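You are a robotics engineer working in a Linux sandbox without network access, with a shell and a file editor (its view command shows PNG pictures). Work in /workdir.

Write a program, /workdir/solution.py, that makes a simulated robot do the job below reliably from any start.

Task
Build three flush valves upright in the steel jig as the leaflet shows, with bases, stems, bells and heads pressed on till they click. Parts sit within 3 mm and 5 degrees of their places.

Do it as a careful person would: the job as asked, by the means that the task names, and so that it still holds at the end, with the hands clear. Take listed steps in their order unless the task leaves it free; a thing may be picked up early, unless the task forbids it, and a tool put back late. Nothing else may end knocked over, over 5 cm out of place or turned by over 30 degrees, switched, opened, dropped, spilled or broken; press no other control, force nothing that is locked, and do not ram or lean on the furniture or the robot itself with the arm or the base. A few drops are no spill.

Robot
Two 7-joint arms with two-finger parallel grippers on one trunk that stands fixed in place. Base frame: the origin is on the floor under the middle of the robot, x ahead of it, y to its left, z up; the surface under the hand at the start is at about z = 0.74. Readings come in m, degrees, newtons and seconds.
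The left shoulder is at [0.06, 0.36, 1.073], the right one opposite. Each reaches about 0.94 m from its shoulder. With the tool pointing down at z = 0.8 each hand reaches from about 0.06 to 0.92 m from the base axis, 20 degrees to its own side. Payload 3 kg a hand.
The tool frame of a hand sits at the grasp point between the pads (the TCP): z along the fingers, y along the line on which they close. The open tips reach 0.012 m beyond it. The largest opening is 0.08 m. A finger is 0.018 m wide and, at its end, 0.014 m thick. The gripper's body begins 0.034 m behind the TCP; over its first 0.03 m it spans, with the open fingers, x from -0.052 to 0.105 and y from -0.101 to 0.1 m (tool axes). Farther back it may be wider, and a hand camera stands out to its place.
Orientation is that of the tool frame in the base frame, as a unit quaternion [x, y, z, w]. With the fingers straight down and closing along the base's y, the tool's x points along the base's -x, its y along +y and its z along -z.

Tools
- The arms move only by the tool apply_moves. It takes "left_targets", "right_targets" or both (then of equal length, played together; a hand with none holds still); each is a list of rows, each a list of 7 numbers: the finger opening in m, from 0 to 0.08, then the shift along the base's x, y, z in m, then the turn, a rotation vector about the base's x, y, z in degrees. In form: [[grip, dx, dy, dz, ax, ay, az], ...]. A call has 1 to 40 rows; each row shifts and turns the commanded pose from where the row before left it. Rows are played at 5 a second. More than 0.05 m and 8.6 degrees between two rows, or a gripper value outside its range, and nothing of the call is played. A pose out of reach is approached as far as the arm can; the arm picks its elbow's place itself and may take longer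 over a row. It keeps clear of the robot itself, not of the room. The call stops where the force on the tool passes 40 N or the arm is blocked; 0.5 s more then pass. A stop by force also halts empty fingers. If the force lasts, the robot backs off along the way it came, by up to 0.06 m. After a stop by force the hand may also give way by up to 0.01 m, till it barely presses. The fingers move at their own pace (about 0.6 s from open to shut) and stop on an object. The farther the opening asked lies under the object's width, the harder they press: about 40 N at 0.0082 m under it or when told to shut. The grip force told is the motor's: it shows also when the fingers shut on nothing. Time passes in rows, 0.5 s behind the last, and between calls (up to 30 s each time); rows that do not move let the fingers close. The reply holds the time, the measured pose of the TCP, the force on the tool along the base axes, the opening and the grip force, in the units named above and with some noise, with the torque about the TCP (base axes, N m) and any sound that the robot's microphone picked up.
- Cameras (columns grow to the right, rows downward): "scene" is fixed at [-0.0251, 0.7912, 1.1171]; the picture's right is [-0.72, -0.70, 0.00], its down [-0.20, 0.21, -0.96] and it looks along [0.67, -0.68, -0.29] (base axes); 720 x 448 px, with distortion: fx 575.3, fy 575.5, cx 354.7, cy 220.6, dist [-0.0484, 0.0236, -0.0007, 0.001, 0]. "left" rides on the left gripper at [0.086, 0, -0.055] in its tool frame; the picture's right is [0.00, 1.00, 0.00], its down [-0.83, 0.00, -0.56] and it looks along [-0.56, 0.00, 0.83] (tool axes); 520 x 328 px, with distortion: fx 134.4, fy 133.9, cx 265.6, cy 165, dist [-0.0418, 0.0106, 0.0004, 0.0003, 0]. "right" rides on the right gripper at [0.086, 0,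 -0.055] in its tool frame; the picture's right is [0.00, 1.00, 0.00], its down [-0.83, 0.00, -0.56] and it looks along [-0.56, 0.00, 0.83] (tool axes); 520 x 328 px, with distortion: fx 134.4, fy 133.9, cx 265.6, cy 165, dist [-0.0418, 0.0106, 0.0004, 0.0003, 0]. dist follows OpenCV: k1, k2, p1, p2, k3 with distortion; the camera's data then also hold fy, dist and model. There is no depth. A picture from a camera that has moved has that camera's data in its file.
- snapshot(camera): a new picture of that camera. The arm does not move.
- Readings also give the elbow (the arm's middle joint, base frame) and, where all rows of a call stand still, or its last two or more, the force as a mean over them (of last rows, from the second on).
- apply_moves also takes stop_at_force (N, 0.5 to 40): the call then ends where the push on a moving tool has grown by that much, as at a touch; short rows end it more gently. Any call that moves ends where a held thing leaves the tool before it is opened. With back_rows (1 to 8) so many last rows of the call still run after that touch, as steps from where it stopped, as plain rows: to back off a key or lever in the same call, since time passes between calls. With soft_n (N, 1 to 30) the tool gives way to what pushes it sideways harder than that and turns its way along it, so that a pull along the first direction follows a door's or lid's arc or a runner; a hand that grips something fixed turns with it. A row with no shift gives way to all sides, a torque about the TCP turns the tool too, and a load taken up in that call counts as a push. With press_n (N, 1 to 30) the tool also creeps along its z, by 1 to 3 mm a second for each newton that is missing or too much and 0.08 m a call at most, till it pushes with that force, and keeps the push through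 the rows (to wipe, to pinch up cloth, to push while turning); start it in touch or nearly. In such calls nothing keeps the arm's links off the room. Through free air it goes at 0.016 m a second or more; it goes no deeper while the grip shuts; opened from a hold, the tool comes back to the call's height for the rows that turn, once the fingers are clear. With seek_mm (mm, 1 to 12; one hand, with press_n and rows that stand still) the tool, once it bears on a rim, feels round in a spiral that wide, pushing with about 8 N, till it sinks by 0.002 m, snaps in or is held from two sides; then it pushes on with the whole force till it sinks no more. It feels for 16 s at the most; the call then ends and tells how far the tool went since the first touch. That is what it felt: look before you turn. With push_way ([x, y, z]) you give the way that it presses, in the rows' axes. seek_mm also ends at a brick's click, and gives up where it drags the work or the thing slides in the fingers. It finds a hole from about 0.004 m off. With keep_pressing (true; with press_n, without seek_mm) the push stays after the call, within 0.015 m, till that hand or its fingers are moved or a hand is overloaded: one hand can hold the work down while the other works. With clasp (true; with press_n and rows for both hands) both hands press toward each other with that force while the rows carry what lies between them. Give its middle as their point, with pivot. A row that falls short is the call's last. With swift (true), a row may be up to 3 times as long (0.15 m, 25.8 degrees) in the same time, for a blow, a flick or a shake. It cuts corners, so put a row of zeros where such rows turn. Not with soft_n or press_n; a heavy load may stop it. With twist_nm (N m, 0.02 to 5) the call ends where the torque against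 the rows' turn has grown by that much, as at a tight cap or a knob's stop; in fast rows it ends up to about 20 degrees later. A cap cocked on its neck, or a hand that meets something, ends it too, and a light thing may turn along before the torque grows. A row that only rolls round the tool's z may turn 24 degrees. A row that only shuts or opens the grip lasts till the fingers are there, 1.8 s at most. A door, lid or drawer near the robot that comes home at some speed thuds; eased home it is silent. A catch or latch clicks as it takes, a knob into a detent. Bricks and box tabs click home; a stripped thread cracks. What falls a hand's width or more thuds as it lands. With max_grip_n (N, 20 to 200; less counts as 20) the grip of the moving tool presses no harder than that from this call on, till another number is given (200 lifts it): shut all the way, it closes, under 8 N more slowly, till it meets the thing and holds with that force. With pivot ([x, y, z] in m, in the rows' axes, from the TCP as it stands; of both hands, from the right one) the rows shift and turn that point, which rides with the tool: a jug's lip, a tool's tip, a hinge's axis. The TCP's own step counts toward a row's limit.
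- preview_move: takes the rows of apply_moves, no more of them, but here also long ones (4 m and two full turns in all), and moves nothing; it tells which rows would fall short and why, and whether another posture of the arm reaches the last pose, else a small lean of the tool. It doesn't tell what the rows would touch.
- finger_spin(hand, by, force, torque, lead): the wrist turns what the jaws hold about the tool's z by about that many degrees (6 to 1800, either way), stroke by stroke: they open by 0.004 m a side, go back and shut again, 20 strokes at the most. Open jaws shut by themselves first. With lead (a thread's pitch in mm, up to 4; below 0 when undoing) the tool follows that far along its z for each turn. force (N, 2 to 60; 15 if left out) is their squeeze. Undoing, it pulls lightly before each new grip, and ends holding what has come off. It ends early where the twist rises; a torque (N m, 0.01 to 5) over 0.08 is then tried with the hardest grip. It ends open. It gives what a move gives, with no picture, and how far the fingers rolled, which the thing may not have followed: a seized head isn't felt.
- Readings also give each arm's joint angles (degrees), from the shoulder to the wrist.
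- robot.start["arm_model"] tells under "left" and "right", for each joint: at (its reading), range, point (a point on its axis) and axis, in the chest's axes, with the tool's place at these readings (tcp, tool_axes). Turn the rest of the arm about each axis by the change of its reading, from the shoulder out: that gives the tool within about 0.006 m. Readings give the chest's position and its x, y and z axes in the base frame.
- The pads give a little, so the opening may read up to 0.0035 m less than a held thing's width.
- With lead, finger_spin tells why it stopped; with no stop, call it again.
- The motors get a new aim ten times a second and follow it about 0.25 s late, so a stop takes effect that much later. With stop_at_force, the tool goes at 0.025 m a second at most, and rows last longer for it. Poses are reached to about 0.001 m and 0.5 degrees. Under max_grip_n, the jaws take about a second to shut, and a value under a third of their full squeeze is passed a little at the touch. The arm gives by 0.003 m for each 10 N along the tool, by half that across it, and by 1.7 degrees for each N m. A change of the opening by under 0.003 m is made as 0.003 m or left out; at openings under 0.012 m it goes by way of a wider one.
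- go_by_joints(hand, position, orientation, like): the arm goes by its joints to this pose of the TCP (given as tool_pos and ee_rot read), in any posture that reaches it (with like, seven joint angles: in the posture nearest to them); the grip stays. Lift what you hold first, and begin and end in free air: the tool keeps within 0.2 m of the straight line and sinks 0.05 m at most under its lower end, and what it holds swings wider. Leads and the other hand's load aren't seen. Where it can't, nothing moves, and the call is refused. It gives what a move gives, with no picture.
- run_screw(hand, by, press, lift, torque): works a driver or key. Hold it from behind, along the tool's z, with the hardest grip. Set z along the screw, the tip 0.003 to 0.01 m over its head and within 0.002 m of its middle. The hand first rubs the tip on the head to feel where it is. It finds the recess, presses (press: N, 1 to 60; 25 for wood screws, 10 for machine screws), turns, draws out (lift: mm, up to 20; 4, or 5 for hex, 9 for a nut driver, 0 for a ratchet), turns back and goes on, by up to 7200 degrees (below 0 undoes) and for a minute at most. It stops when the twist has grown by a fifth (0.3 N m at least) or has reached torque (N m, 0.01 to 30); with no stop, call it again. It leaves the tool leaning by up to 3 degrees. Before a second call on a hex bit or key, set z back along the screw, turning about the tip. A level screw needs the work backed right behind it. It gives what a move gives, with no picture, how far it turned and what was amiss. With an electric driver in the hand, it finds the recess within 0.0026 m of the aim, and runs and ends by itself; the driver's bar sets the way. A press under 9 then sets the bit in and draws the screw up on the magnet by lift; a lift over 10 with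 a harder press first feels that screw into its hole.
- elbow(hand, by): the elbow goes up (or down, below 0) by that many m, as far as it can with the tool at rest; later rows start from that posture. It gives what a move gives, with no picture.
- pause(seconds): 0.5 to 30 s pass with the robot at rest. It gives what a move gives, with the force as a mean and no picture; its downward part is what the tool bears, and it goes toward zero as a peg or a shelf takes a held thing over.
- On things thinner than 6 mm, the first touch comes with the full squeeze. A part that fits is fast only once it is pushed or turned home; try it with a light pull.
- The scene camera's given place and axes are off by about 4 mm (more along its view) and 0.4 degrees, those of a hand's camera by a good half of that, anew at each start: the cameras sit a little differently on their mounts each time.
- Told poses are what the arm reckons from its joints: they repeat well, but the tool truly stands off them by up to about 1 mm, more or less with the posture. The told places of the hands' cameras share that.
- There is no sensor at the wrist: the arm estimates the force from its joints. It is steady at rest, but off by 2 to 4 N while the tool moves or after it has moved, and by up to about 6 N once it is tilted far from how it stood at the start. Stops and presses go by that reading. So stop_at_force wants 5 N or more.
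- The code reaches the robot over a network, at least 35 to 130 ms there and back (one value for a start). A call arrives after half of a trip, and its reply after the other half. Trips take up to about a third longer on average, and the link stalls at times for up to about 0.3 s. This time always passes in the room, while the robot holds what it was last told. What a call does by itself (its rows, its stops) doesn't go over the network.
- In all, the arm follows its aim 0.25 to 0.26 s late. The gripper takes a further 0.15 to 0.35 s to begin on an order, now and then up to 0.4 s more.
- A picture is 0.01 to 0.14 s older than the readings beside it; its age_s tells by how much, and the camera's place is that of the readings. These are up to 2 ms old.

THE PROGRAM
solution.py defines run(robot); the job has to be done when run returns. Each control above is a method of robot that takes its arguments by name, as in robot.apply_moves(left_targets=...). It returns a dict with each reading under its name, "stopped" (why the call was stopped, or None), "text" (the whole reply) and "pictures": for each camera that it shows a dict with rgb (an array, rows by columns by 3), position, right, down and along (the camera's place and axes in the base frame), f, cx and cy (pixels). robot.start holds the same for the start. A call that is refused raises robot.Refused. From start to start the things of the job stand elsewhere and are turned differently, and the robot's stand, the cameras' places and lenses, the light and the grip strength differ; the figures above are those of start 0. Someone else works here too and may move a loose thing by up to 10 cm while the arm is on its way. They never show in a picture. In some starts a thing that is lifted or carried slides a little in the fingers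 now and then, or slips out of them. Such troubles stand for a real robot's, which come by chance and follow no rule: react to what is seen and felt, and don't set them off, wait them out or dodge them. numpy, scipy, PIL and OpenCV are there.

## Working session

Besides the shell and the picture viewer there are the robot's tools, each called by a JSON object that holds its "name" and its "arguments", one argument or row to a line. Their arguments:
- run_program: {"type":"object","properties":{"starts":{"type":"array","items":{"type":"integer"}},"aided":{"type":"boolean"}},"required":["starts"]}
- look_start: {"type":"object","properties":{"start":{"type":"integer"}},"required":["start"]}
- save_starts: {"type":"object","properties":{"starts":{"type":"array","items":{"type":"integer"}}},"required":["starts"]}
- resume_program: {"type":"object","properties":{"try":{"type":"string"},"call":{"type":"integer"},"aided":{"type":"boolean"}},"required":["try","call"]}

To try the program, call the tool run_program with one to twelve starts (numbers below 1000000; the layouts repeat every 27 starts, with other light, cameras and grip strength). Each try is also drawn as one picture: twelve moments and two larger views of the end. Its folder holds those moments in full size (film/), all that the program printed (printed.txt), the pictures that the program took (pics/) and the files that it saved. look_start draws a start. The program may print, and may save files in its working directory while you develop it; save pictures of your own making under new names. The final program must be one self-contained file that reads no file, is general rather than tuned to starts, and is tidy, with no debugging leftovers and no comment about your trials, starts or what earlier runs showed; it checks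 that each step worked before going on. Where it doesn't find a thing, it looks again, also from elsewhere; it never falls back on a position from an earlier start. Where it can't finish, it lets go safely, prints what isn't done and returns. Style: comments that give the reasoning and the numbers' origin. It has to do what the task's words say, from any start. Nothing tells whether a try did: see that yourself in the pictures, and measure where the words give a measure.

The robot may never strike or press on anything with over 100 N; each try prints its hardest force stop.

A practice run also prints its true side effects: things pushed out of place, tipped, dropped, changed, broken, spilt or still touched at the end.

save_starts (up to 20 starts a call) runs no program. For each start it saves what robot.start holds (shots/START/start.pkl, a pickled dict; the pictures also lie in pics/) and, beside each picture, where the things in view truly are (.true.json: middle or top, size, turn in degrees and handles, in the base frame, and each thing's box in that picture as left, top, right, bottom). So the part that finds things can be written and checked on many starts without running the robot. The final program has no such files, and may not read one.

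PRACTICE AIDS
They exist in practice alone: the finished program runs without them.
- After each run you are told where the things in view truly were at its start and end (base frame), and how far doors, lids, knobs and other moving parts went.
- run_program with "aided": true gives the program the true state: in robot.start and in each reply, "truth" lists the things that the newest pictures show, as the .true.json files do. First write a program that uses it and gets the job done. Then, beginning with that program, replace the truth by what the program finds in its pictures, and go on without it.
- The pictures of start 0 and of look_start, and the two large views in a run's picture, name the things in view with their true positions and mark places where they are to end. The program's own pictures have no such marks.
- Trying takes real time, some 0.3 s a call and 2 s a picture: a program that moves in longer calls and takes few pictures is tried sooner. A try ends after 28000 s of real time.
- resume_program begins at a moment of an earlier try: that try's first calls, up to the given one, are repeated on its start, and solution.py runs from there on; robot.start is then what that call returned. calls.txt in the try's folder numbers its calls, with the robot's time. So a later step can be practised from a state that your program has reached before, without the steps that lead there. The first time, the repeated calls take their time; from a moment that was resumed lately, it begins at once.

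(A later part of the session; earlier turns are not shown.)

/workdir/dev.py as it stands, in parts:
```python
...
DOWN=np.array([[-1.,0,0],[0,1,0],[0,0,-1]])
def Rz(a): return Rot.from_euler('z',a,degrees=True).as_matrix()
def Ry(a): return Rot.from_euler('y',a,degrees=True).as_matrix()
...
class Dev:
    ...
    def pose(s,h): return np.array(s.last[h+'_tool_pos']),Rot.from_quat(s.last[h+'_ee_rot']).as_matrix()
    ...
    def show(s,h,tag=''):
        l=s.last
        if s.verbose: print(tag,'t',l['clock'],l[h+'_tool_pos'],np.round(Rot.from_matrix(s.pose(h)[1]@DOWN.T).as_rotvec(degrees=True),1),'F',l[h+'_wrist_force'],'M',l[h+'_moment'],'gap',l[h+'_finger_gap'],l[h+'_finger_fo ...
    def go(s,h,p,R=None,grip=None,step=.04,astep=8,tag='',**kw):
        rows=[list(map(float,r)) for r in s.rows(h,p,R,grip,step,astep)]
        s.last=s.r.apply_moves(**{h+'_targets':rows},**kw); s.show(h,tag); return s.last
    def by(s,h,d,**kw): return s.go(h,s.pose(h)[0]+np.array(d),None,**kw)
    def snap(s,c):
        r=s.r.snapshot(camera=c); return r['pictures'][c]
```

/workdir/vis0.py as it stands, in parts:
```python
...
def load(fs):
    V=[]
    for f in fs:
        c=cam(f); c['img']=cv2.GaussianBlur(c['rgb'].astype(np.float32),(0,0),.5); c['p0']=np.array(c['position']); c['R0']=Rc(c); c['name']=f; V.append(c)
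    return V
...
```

View /workdir/v/a.png

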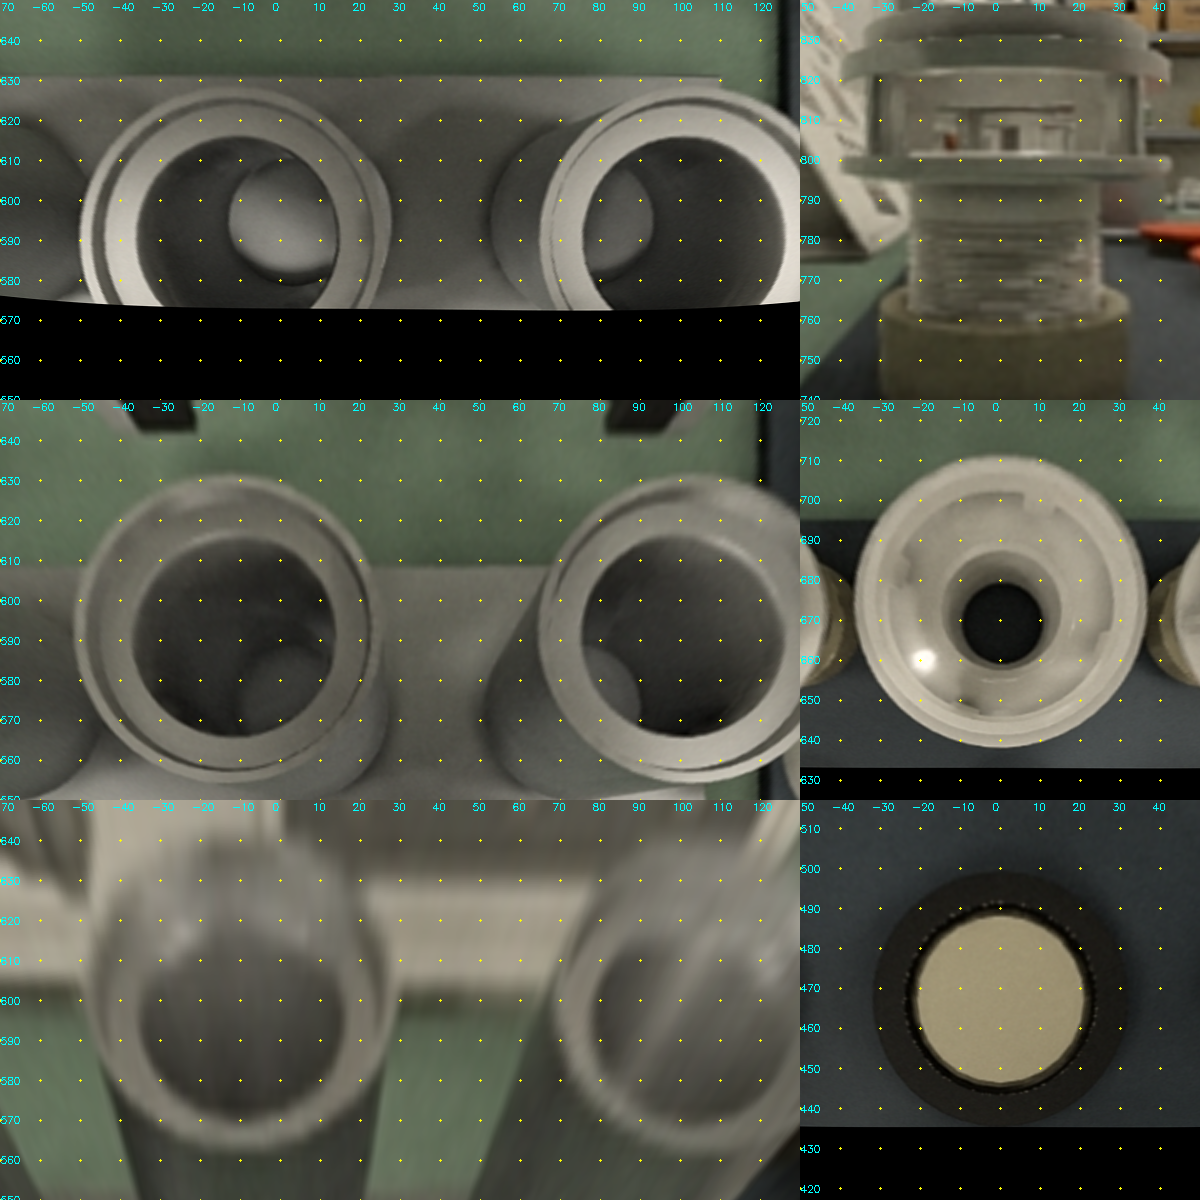

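```bash
cd /workdir; cat >> dev.py <<'E'
    def hold(s,h,grip=None,n=1,tag='',**kw):
        if grip is not None: s.grip[h]=grip
        s.last=s.r.apply_moves(**{h+'_targets':[[s.grip[h],0,0,0,0,0,0]]*n},**kw); s.show(h,tag); return s.last
    def truth(s,name,cam='scene'):
        r=s.r.snapshot(camera=cam)
        t=r.get('truth')
        if isinstance(t,dict): t=t['things']
        print('   TRUTH',[(x['centre'],x['yaw'],x['tilt']) for x in t if name in x['name']])
        return [x for x in t if name in x['name']]
E
cat > solution.py <<'E'
import sys,time,os
sys.path.insert(0,'/workdir')
from dev import *
def run(robot):
    d=Dev(robot); h='left'
    S=np.array([.591,.1225,0])
    R=Rz(0)@DOWN
    W=np.array([.467,.233,0]);Z=np.array([0,0,1.])
    d.go(h,W+Z*.85,R); d.hold(h); d.hold(h)
    for i in range(3): d.by(h,[.0003,0,0],tag='small')
    d.go(h,W+Z*.85,R);d.go(h,W+Z*.85,R)
    d.go(h,W+Z*.768,R,step=.02);d.go(h,W+Z*.768,R); d.snap(h)
    for g in (.067,.064,.061): d.hold(h,g,2,tag='grip')
    d.snap(h)
    d.go(h,W+Z*.85,R,step=.02); d.truth('washer',h)
    d.go(h,S+Z*.84,R); d.truth('washer',h)
    d.go(h,S+Z*.82,R); d.snap(h)
    d.go(h,S+Z*.80,R,stop_at_force=5,step=.002,tag='touch'); d.snap(h); d.truth('washer')
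    d.by(h,[0,0,.001])
    d.hold(h,.072,2); d.truth('washer')
    d.go(h,S+Z*.90,R); d.truth('washer',h)
    B=np.array([.675,.233,0])
    d.go(h,B+Z*.90,R,grip=.08);d.go(h,B+Z*.85,R);d.go(h,B+Z*.85,R);d.snap(h)
    d.go(h,B+Z*.837,R);d.snap(h)
    d.hold(h,.064,3,tag='grip base');d.snap(h)
    d.go(h,B+Z*.91,R,step=.02); d.truth('base',h)
    d.go(h,S+Z*.91,R);d.go(h,S+Z*.90,R); d.truth('base',h)
    for i in range(4):
        r=d.go(h,S+Z*.83,R,stop_at_force=8,step=.005,tag='insert'); d.truth('base')
        if r['left_tool_pos'][2]<.86: break
    d.hold(h,n=3,press_n=28,tag='press'); d.truth('base')
    d.hold(h,.08,2)
    d.go(h,S+Z*.90,R); d.truth('base',h)
    E=np.array([.569,.233,0])
    d.go(h,E+Z*.88,R,grip=.072);d.go(h,E+Z*.79,R);d.go(h,E+Z*.770,R);d.snap(h)
    for g in (.061,.058,.055): d.hold(h,g,2,tag='grip')
    d.go(h,E+Z*.88,R,step=.02); d.truth('seal',h)
    d.go(h,S+Z*.88,R);d.go(h,S+Z*.86,R); d.truth('seal',h)
    d.go(h,S+Z*.83,R,stop_at_force=5,step=.002,tag='touch'); d.truth('seal',h)
    d.by(h,[0,0,.001])
    d.hold(h,.068,2); d.truth('seal',h)
    d.go(h,S+Z*.92,R); d.truth('seal')
    d.go(h,S+Z*.88+[.086,0,0],R); d.snap(h)
E
```

```text
(no output)
```

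{"name": "run_program", "arguments": {
  "starts": [0],
  "aided": true
}}

```text
start 0: the program ran to its end; ended at 56 s after 70 calls; force stops 2, the hardest at 119 N; side effects: none; picture: runs/006_start0/film.png
truly, at the start (base frame, m): outlet washer middle [0.467, 0.427, 0.759], turned -90.0 degrees; disc seal middle [0.569, 0.427, 0.76], turned -90.0 degrees; outlet washer middle [0.467, 0.33, 0.759], turned -90.0 degrees; disc seal middle [0.569, 0.33, 0.76], turned -90.0 degrees; outlet washer middle [0.467, 0.233, 0.759], turned -90.0 degrees; disc seal middle [0.569, 0.233, 0.76], turned -90.0 degrees; outlet base middle [0.675, 0.427, 0.787], turned -90.0 degrees; overflow stem middle [0.689, -0.223, 0.866], turned -90.0 degrees; valve bell middle [0.576, -0.225, 0.805], turned -89.0 degrees; lifting head middle [0.44, -0.127, 0.754], turned 3.0 degrees; outlet base middle [0.675, 0.33, 0.787], turned -65.0 degrees; overflow stem middle [0.715, -0.295, 0.768], turned 34.0 degrees; valve bell middle [0.578, -0.322, 0.805], turned -49.0 degrees; lifting head middle [0.396, -0.266, 0.758], turned 148.0 degrees; outlet base middle [0.675, 0.233, 0.787], turned -40.0 degrees; overflow stem middle [0.888, -0.385, 0.763], turned -92.0 degrees
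truly, at the end (base frame, m): outlet washer middle [0.467, 0.427, 0.759], turned -90.0 degrees; disc seal middle [0.569, 0.427, 0.76], turned -90.0 degrees; outlet washer middle [0.467, 0.33, 0.759], turned -90.0 degrees; disc seal middle [0.569, 0.33, 0.76], turned -90.0 degrees; outlet washer middle [0.59, 0.121, 0.801], turned -90.0 degrees; disc seal middle [0.569, 0.233, 0.76], turned -90.0 degrees; outlet base middle [0.675, 0.427, 0.787], turned -90.0 degrees; overflow stem middle [0.689, -0.223, 0.866], turned -90.0 degrees; valve bell middle [0.576, -0.225, 0.805], turned -89.0 degrees; lifting head middle [0.44, -0.127, 0.754], turned 3.0 degrees; outlet base middle [0.675, 0.33, 0.787], turned -65.0 degrees; overflow stem middle [0.715, -0.295, 0.768], turned 34.0 degrees; valve bell middle [0.578, -0.322, 0.805], turned -49.0 degrees; lifting head middle [0.396, -0.266, 0.758], turned 148.0 degrees; outlet base middle [0.59, 0.121, 0.797], turned -40.0 degrees; overflow stem middle [0.888, -0.385, 0.763], turned -92.0 degrees
 None ['stops so far: 2, the hardest at 119 N']
 t 47.8 [0.569, 0.2328, 0.8799] [ 0.3 -0.1  0.1] F [0.5, 0.2, 0.1] M [0.04, 0.11, 0.1] gap 0.0546 0.1 q [11.5, 13.7, 2.5, 132.6, -1.8, 33.7, 15.6] None ['stops so far: 2, the hardest at 119 N']
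   TRUTH [([0.569, 0.427, 0.76], -90.0, 0), ([0.569, 0.33, 0.76], -90.0, 0), ([0.569, 0.233, 0.76], -90.0, 0)]
 t 49.0 [0.5908, 0.1227, 0.8793] [0.1 0.2 0.2] F [-0.5, 0.9, 1.2] M [-0.02, -0.03, -0.04] gap 0.0546 0.1 q [18.8, 21.5, 5.3, 120.4, -3.1, 38.4, 26.4] None ['stops so far: 2, the hardest at 119 N']
 t 49.7 [0.591, 0.1222, 0.8605] [-0.2  0.   0.2] F [0.3, 0.3, 1.9] M [0.08, 0.09, 0.13] gap 0.0546 0.1 q [18.8, 23.7, 5.2, 120.5, -3.3, 36.0, 26.5] None ['stops so far: 2, the hardest at 119 N']
   TRUTH [([0.569, 0.427, 0.76], -90.0, 0), ([0.569, 0.33, 0.76], -90.0, 0), ([0.569, 0.233, 0.76], -90.0, 0)]
touch t 51.8 [0.5909, 0.122, 0.8504] [-0.1  0.1 -0.3] F [1.0, 1.2, 2.2] M [-0.01, 0.07, 0.02] gap 0.0546 0.0 q [18.9, 24.8, 5.2, 120.5, -3.6, 34.9, 26.2] stopped in row 7 (left hand): the force on the tool changed by as much as was asked; the commanded pose now lies on the row's line, as far along as the tool got ['stops so far: 2, the hardest at 119 N', "stopped in row 7 (left hand): the force on the tool changed by as much as was asked; the commanded pose now lies on the row's line, as far along as the tool got"]
   TRUTH [([0.569, 0.427, 0.76], -90.0, 0), ([0.569, 0.33, 0.76], -90.0, 0), ([0.569, 0.233, 0.76], -90.0, 0)]
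 t 52.6 [0.5907, 0.1222, 0.8515] [-0.1  0.  -0.3] F [0.7, -0.5, 2.0] M [0.15, 0.08, 0.02] gap 0.0546 0.0 q [18.9, 24.6, 5.2, 120.6, -3.5, 34.9, 26.2] None ['stops so far: 2, the hardest at 119 N']
 t 53.8 [0.5907, 0.1223, 0.8515] [-0.1  0.  -0.3] F [0.7, -0.5, 2.0] M [0.15, 0.09, 0.04] gap 0.0676 0.0 q [18.9, 24.7, 5.2, 120.5, -3.5, 34.9, 26.2] None ['stops so far: 2, the hardest at 119 N']
   TRUTH [([0.569, 0.427, 0.76], -90.0, 0), ([0.569, 0.33, 0.76], -90.0, 0), ([0.569, 0.233, 0.76], -90.0, 0)]
 t 54.8 [0.5906, 0.1225, 0.9193] [ 0.2 -0.3  0.2] F [0.7, 0.8, -0.4] M [0.11, 0.06, -0.12] gap 0.0676 0.1 q [18.7, 17.0, 5.6, 120.2, -2.8, 42.8, 26.3] None ['stops so far: 2, the hardest at 119 N']
   TRUTH [([0.569, 0.427, 0.76], -90.0, 0), ([0.569, 0.33, 0.76], -90.0, 0), ([0.569, 0.233, 0.76], -90.0, 0)]
 t 56.0 [0.6777, 0.1229, 0.8801] [-0.1  0.2  0. ] F [0.4, 1.9, 1.7] M [-0.09, 0.13, -0.01] gap 0.0676 0.1 q [17.0, 32.9, 4.4, 101.1, -3.1, 46.3, 22.9] None ['stops so far: 2, the hardest at 119 N']
```

```bash
cd /workdir; sed -e 's/ q \[[^]]*\]//; s/ M \[[^]]*\]//' -e "s/'stops so far[^']*'//" runs/006_start0/printed.txt | cut -c1-260 | head -62
```

```text
 t 1.8 [0.4669, 0.2327, 0.8505] [-0.1 -0.1  0.2] F [0.1, 0.2, 2.6] gap 0.08 0.0 None []
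 t 2.5 [0.4671, 0.2328, 0.8503] [0.  0.  0.2] F [0.4, 0.7, 2.2] gap 0.08 0.0 None []
 t 3.3 [0.4671, 0.2327, 0.8503] [0.  0.  0.2] F [0.5, 0.8, 2.2] gap 0.08 0.1 None []
small t 4.0 [0.4671, 0.2327, 0.8503] [0.  0.  0.2] F [0.4, 0.8, 2.2] gap 0.08 0.0 None []
small t 4.8 [0.4671, 0.2327, 0.8503] [0.  0.  0.2] F [0.5, 0.8, 2.1] gap 0.08 0.1 None []
small t 5.5 [0.4685, 0.2328, 0.8502] [0.  0.  0.2] F [-1.0, 0.8, 0.7] gap 0.08 0.0 None []
 t 6.3 [0.467, 0.2327, 0.85] [ 0.   0.  -0.2] F [-0.4, 1.6, 1.5] gap 0.08 0.1 None []
 t 7.0 [0.4671, 0.2327, 0.85] [ 0.   0.  -0.2] F [-0.4, 1.6, 1.4] gap 0.08 0.0 None []
 t 8.6 [0.4668, 0.2334, 0.7671] [0.1 0.2 0.3] F [0.9, -0.6, 1.4] gap 0.08 0.1 None []
 t 9.4 [0.4675, 0.2331, 0.7685] [-0.3 -0.2 -0.2] F [-0.2, 0.5, 0.8] gap 0.08 0.1 None []
grip t 10.8 [0.4675, 0.2333, 0.7685] [-0.3 -0.2 -0.2] F [-0.2, 0.6, 0.9] gap 0.067 0.1 None []
grip t 12.2 [0.4675, 0.2332, 0.7685] [-0.3 -0.2 -0.2] F [-0.1, 0.6, 1.0] gap 0.064 0.0 None []
grip t 13.4 [0.4675, 0.2332, 0.7685] [-0.3 -0.2 -0.2] F [-0.2, 0.6, 0.8] gap 0.0634 9.5 None []
 t 15.0 [0.4664, 0.233, 0.8504] [0.3 0.1 0.2] F [0.3, -0.8, 0.4] gap 0.0634 9.4 None []
   TRUTH [([0.467, 0.427, 0.759], -90.0, 0), ([0.467, 0.33, 0.759], -90.0, 0), ([0.466, 0.233, 0.841], -89.0, 1)]
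 t 16.8 [0.5906, 0.1228, 0.8392] [-0.1  0.  -0.1] F [-0.7, 0.9, 1.4] gap 0.0634 9.7 None []
   TRUTH [([0.467, 0.427, 0.759], -90.0, 0), ([0.467, 0.33, 0.759], -90.0, 0), ([0.59, 0.122, 0.83], -90.0, 0)]
 t 17.6 [0.5914, 0.1224, 0.8209] [-0.2 -0.1 -0.1] F [-0.5, 0.5, 2.0] gap 0.0634 9.4 None []
touch t 19.6 [0.5914, 0.1223, 0.8127] [-0.1 -0.1 -0.1] F [1.1, -0.8, 3.0] gap 0.0634 9.8 stopped in row 7 (left hand): the force on the tool changed by as much as was asked; the commanded pose now lies on the row's line, as far along as the tool got ["stopped 
   TRUTH [([0.467, 0.427, 0.759], -90.0, 0), ([0.467, 0.33, 0.759], -90.0, 0), ([0.591, 0.121, 0.803], -90.0, 0)]
 t 20.5 [0.5914, 0.1225, 0.8136] [-0.2 -0.1 -0.1] F [0.8, -0.6, 0.6] gap 0.0634 9.6 None []
 t 21.8 [0.5914, 0.1224, 0.8136] [ 0.2  0.2 -0.1] F [0.5, 0.5, 0.9] gap 0.0725 0.1 None []
   TRUTH [([0.467, 0.427, 0.759], -90.0, 0), ([0.467, 0.33, 0.759], -90.0, 0), ([0.59, 0.121, 0.801], -90.0, 0)]
 t 23.1 [0.5908, 0.1226, 0.9] [-0.2  0.   0. ] F [1.4, -0.5, 0.5] gap 0.0725 0.0 None []
   TRUTH [([0.467, 0.427, 0.759], -90.0, 0), ([0.467, 0.33, 0.759], -90.0, 0), ([0.59, 0.121, 0.801], -90.0, 0)]
 t 24.5 [0.6755, 0.2326, 0.9002] [ 0.1 -0.2  0.1] F [-1.0, 0.0, 1.1] gap 0.08 0.0 None []
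 t 25.4 [0.6752, 0.2329, 0.8497] [-0.1  0.   0.2] F [0.1, 0.9, 2.5] gap 0.08 0.0 None []
 t 26.2 [0.6747, 0.2336, 0.8498] [-0.1 -0.1 -0.3] F [1.1, -0.4, 1.9] gap 0.08 0.1 None []
 t 27.0 [0.6752, 0.2331, 0.8369] [0.3 0.3 0.2] F [0.7, 1.1, 1.7] gap 0.08 0.1 None []
grip base t 28.6 [0.6752, 0.2332, 0.8378] [0.2 0.3 0.2] F [0.6, 1.4, 4.9] gap 0.0666 19.2 None []
 t 30.0 [0.675, 0.2327, 0.9091] [0.2 0.1 0.2] F [0.4, -0.5, -0.8] gap 0.0666 18.7 None []
   TRUTH [([0.675, 0.427, 0.787], -90.0, 0), ([0.675, 0.33, 0.787], -65.0, 0), ([0.675, 0.232, 0.859], -40.0, 1)]
 t 31.4 [0.5912, 0.1228, 0.911] [-0.2 -0.3 -0.2] F [0.4, 0.5, 0.9] gap 0.0666 19.2 None []
 t 32.2 [0.5908, 0.1221, 0.8997] [-0.2 -0.3 -0.3] F [0.5, -0.4, 2.7] gap 0.0666 19.4 None []
   TRUTH [([0.675, 0.427, 0.787], -90.0, 0), ([0.675, 0.33, 0.787], -65.0, 0), ([0.591, 0.121, 0.849], -40.0, 1)]
insert t 35.3 [0.5905, 0.1221, 0.8476] [-0.1  0.   0.1] F [0.8, -2.1, 1.5] gap 0.0666 19.3 stopped in row 12 (left hand): the force on the tool changed by as much as was asked; the commanded pose now lies on the row's line, as far along as the tool got ["stopp
   TRUTH [([0.675, 0.427, 0.787], -90.0, 0), ([0.675, 0.33, 0.787], -65.0, 0), ([0.59, 0.121, 0.798], -40.0, 0)]
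press t 36.5 [0.5916, 0.1216, 0.8431] [0.1 0.  0.1] F [-6.1, 1.7, 21.3] gap 0.0668 19.3 None ['heard: snap']
   TRUTH [([0.675, 0.427, 0.787], -90.0, 0), ([0.675, 0.33, 0.787], -65.0, 0), ([0.59, 0.121, 0.797], -39.0, 0)]
 t 38.7 [0.5913, 0.1217, 0.8432] [ 0.1 -0.1  0.1] F [0.1, 0.9, 2.4] gap 0.0798 0.0 None []
 t 39.8 [0.5903, 0.1238, 0.891] [0.  0.3 0.2] F [0.7, 0.9, 0.8] gap 0.0798 0.0 None []
   TRUTH [([0.675, 0.427, 0.787], -90.0, 0), ([0.675, 0.33, 0.787], -65.0, 0), ([0.59, 0.121, 0.797], -39.0, 0)]
 t 41.0 [0.5691, 0.233, 0.8791] [ 0.1 -0.2 -0.1] F [-1.7, -1.5, 0.8] gap 0.0716 0.1 None []
 t 42.4 [0.5695, 0.2325, 0.8035] [-0.2  0.1 -0.2] F [0.2, 0.1, 2.3] gap 0.0716 0.1 stopped in row 3 (left hand): the force on the tool passed its limit at 119 N (the readings are from after the stop); the commanded pose is now the measured one [, 'stopped in r
 t 43.3 [0.5729, 0.2326, 0.8003] [-2.2 -1.1 -0.9] F [1.0, 0.5, 2.9] gap 0.0716 0.0 stopped in row 1 (left hand): the force on the tool passed its limit at 45 N (the readings are from after the stop); the commanded pose is now the measured one [, 'stopped in ro
grip t 44.5 [0.5726, 0.2328, 0.8009] [-1.9 -0.9 -0.9] F [0.9, 0.5, 2.6] gap 0.0607 0.0 None []
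grip t 45.4 [0.5728, 0.2327, 0.8008] [-1.9 -1.3 -0.9] F [0.9, 0.9, 3.6] gap 0.0578 0.0 None []
grip t 46.4 [0.5727, 0.2327, 0.8007] [-2.1 -1.  -0.9] F [0.0, 1.5, 3.5] gap 0.0546 0.1 None []
 t 47.8 [0.569, 0.2328, 0.8799] [ 0.3 -0.1  0.1] F [0.5, 0.2, 0.1] gap 0.0546 0.1 None []
   TRUTH [([0.569, 0.427, 0.76], -90.0, 0), ([0.569, 0.33, 0.76], -90.0, 0), ([0.569, 0.233, 0.76], -90.0, 0)]
 t 49.0 [0.5908, 0.1227, 0.8793] [0.1 0.2 0.2] F [-0.5, 0.9, 1.2] gap 0.0546 0.1 None []
 t 49.7 [0.591, 0.1222, 0.8605] [-0.2  0.   0.2] F [0.3, 0.3, 1.9] gap 0.0546 0.1 None []
   TRUTH [([0.569, 0.427, 0.76], -90.0, 0), ([0.569, 0.33, 0.76], -90.0, 0), ([0.569, 0.233, 0.76], -90.0, 0)]
touch t 51.8 [0.5909, 0.122, 0.8504] [-0.1  0.1 -0.3] F [1.0, 1.2, 2.2] gap 0.0546 0.0 stopped in row 7 (left hand): the force on the tool changed by as much as was asked; the commanded pose now lies on the row's line, as far along as the tool got [, "stopped 
   TRUTH [([0.569, 0.427, 0.76], -90.0, 0), ([0.569, 0.33, 0.76], -90.0, 0), ([0.569, 0.233, 0.76], -90.0, 0)]
 t 52.6 [0.5907, 0.1222, 0.8515] [-0.1  0.  -0.3] F [0.7, -0.5, 2.0] gap 0.0546 0.0 None []
 t 53.8 [0.5907, 0.1223, 0.8515] [-0.1  0.  -0.3] F [0.7, -0.5, 2.0] gap 0.0676 0.0 None []
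   TRUTH [([0.569, 0.427, 0.76], -90.0, 0), ([0.569, 0.33, 0.76], -90.0, 0), ([0.569, 0.233, 0.76], -90.0, 0)]
 t 54.8 [0.5906, 0.1225, 0.9193] [ 0.2 -0.3  0.2] F [0.7, 0.8, -0.4] gap 0.0676 0.1 None []
   TRUTH [([0.569, 0.427, 0.76], -90.0, 0), ([0.569, 0.33, 0.76], -90.0, 0), ([0.569, 0.233, 0.76], -90.0, 0)]
 t 56.0 [0.6777, 0.1229, 0.8801] [-0.1  0.2  0. ] F [0.4, 1.9, 1.7] gap 0.0676 0.1 None []
```

```bash
cd /workdir
cat > solution.py <<'E'
import sys,time,os,pickle
sys.path.insert(0,'/workdir')
from dev import *
def run(robot):
    d=Dev(robot); d.verbose=False
    t=robot.start['truth']; t=t['things'] if isinstance(t,dict) else t
    S=sorted([x['centre'] for x in t if x['name']=='disc seal'],key=lambda c:c[1])[1]
    J=np.array([S[0]+.021,S[1]-.32,0]); out=[]
    def view(h,x,y,yaw,z=1.04,tilt=0):
        p=J+[x,y,z]; sh=np.array([.06,.36 if h=='left' else -.36,z]); v=p-sh; L=np.linalg.norm(v)
        if L>.76: p=sh+v*.76/L
        rows=[list(map(float,r)) for r in d.rows(h,p,Rz(yaw)@Ry(-tilt)@DOWN,step=.045)]
        d.last=robot.apply_moves(**{h+'_targets':rows+[[.08,0,0,0,0,0,0]]})
        if d.last['stopped']: print(h,x,y,d.last['stopped'])
        r=robot.snapshot(camera=h); c=dict(r['pictures'][h]); c['hand']=h; c['tool']=d.pose(h); c['q']=d.last[h+'_joint angles']; c['truth']=r.get('truth'); out.append(c)
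    for h in('left','right'):
        p,R=d.pose(h); d.go(h,[p[0],p[1],max(p[2],1.05)],R)
    d.go('left',[.45,.45,1.05],DOWN)
    for a in [(-.15,-.6,0),(-.2,-.35,0),(-.2,-.1,0),(.02,-.1,0),(.02,-.32,0),(0,-.55,0),(.2,-.42,0),(.15,-.2,0),(.15,-.52,90),(.22,-.33,90),(.22,-.33,170),(0,-.3,170),(-.05,-.3,60),(.15,-.25,-60),(-.1,-.15,-90),(0,-.02,-60),(0,-.02,-60,.91),(0,-.02,10,.91),(-.02,-.02,10,.91,25),(0,-.02,90,.91),(0,-.02,90)]:
        view('right',*a)
    d.go('right',[.45,-.45,1.05],DOWN)
    for a in [(-.08,.34,0),(.1,.34,0),(.05,.25,-90),(.05,.2,30),(-.05,.05,0),(0,.02,60),(0,.02,60,.91),(0,.02,-10,.91),(-.02,.02,-10,.91,25),(0,.02,-90,.91)]:
        view('left',*a)
    pickle.dump(dict(views=out,J=J,start=robot.start),open('views.pkl','wb'))
E
python3 -c "
import pickle
for s in range(27):
    d=pickle.load(open(f'shots/{s}/start.pkl','rb'));print(s,d['left_tool_pos'],d['right_tool_pos'],d['left_ee_rot'][0],d['right_ee_rot'][0],round(d['pictures']['left']['f']),end=' | ')
"; df -h /workdir | tail -1
```

```text
0 [0.5261, 0.165, 1.066] [0.4766, -0.3229, 1.045] -0.002 0.0 134 | 1 [0.5433, 0.1643, 1.0362] [0.6072, -0.2819, 1.0598] -0.001 0.001 134 | 2 [0.6911, 0.0259, 1.0095] [0.5373, -0.4091, 1.0574] -0.001 -0.001 134 | 3 [0.6381, 0.1708, 1.0481] [0.5749, -0.3595, 1.0919] 0.0 0.0 134 | 4 [0.5103, 0.1042, 1.0305] [0.472, -0.3675, 1.0168] 0.0 0.0 134 | 5 [0.5927, 0.2888, 1.0091] [0.5737, -0.2564, 1.0631] 0.0 0.0 134 | 6 [0.5635, 0.2492, 1.0538] [0.6178, -0.2513, 1.003] 0.0 -0.001 134 | 7 [0.6473, 0.1203, 1.0812] [0.438, -0.2792, 0.9996] -0.001 0.0 134 | 8 [0.6077, 0.1456, 1.0457] [0.4285, -0.2963, 1.0162] 0.0 0.0 134 | 9 [0.4801, 0.0689, 1.0194] [0.5376, -0.4405, 0.9992] 0.0 -0.001 134 | 10 [0.5345, 0.173, 1.0123] [0.5718, -0.3288, 1.0864] 0.0 0.0 134 | 11 [0.5274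, 0.1593, 1.0576] [0.5851, -0.2428, 1.0312] 0.0 0.0 134 | 12 [0.5336, 0.1825, 1.0012] [0.5627, -0.2527, 1.0315] -0.001 0.0 134 | 13 [0.6189, 0.1615, 1.0625] [0.4589, -0.2949, 1.0662] 0.0 0.001 134 | 14 [0.4087, 0.0455, 1.0967] [0.4882, -0.4028, 1.0526] 0.001 0.0 134 | 15 [0.6004, 0.1904, 1.0226] [0.5689, -0.2562, 1.0361] 0.0 -0.001 134 | 16 [0.6456, 0.1856, 1.0883] [0.5076, -0.3423, 0.9952] 0.0 0.0 134 | 17 [0.4337, 0.5512, 1.0584] [0.5668, -0.3703, 1.0829] 0.0 -0.001 134 | 18 [0.5871, 0.2715, 1.0866] [0.4745, -0.2734, 1.0778] -0.001 -0.002 134 | 19 [0.5866, 0.252, 1.0295] [0.6168, -0.2853, 1.0579] 0.0 0.0 134 | 20 [0.4073, 0.0515, 1.0696] [0.4322, -0.4042, 1.0032] 0.0 0.001 134 | 21 [0.6373, 0.1321, 1.0031] [0.5114, -0.353, 1.0813] 0.0 -0.001 134 | 22 [0.5706, 0.2024, 1.0434] [0.56, -0.2415, 0.9978] 0.0 0.0 134 | 23 [0.6358, 0.1617, 1.099] [0.5013, -0.3378, 0.9976] 0.0 0.0 134 | 24 [0.4824, 0.0589, 1.0087] [0.5265, -0.4453, 1.004] -0.001 0.0 134 | 25 [0.6195, 0.1471, 1.0108] [0.6407, -0.279, 1.0252] -0.001 0.0 134 | 26 [0.6207, 0.211, 1.002] [0.5217, -0.1768, 1.0914] 0.0 0.0 134 | /dev/vda        252G  1.5G   80G   2% /
```

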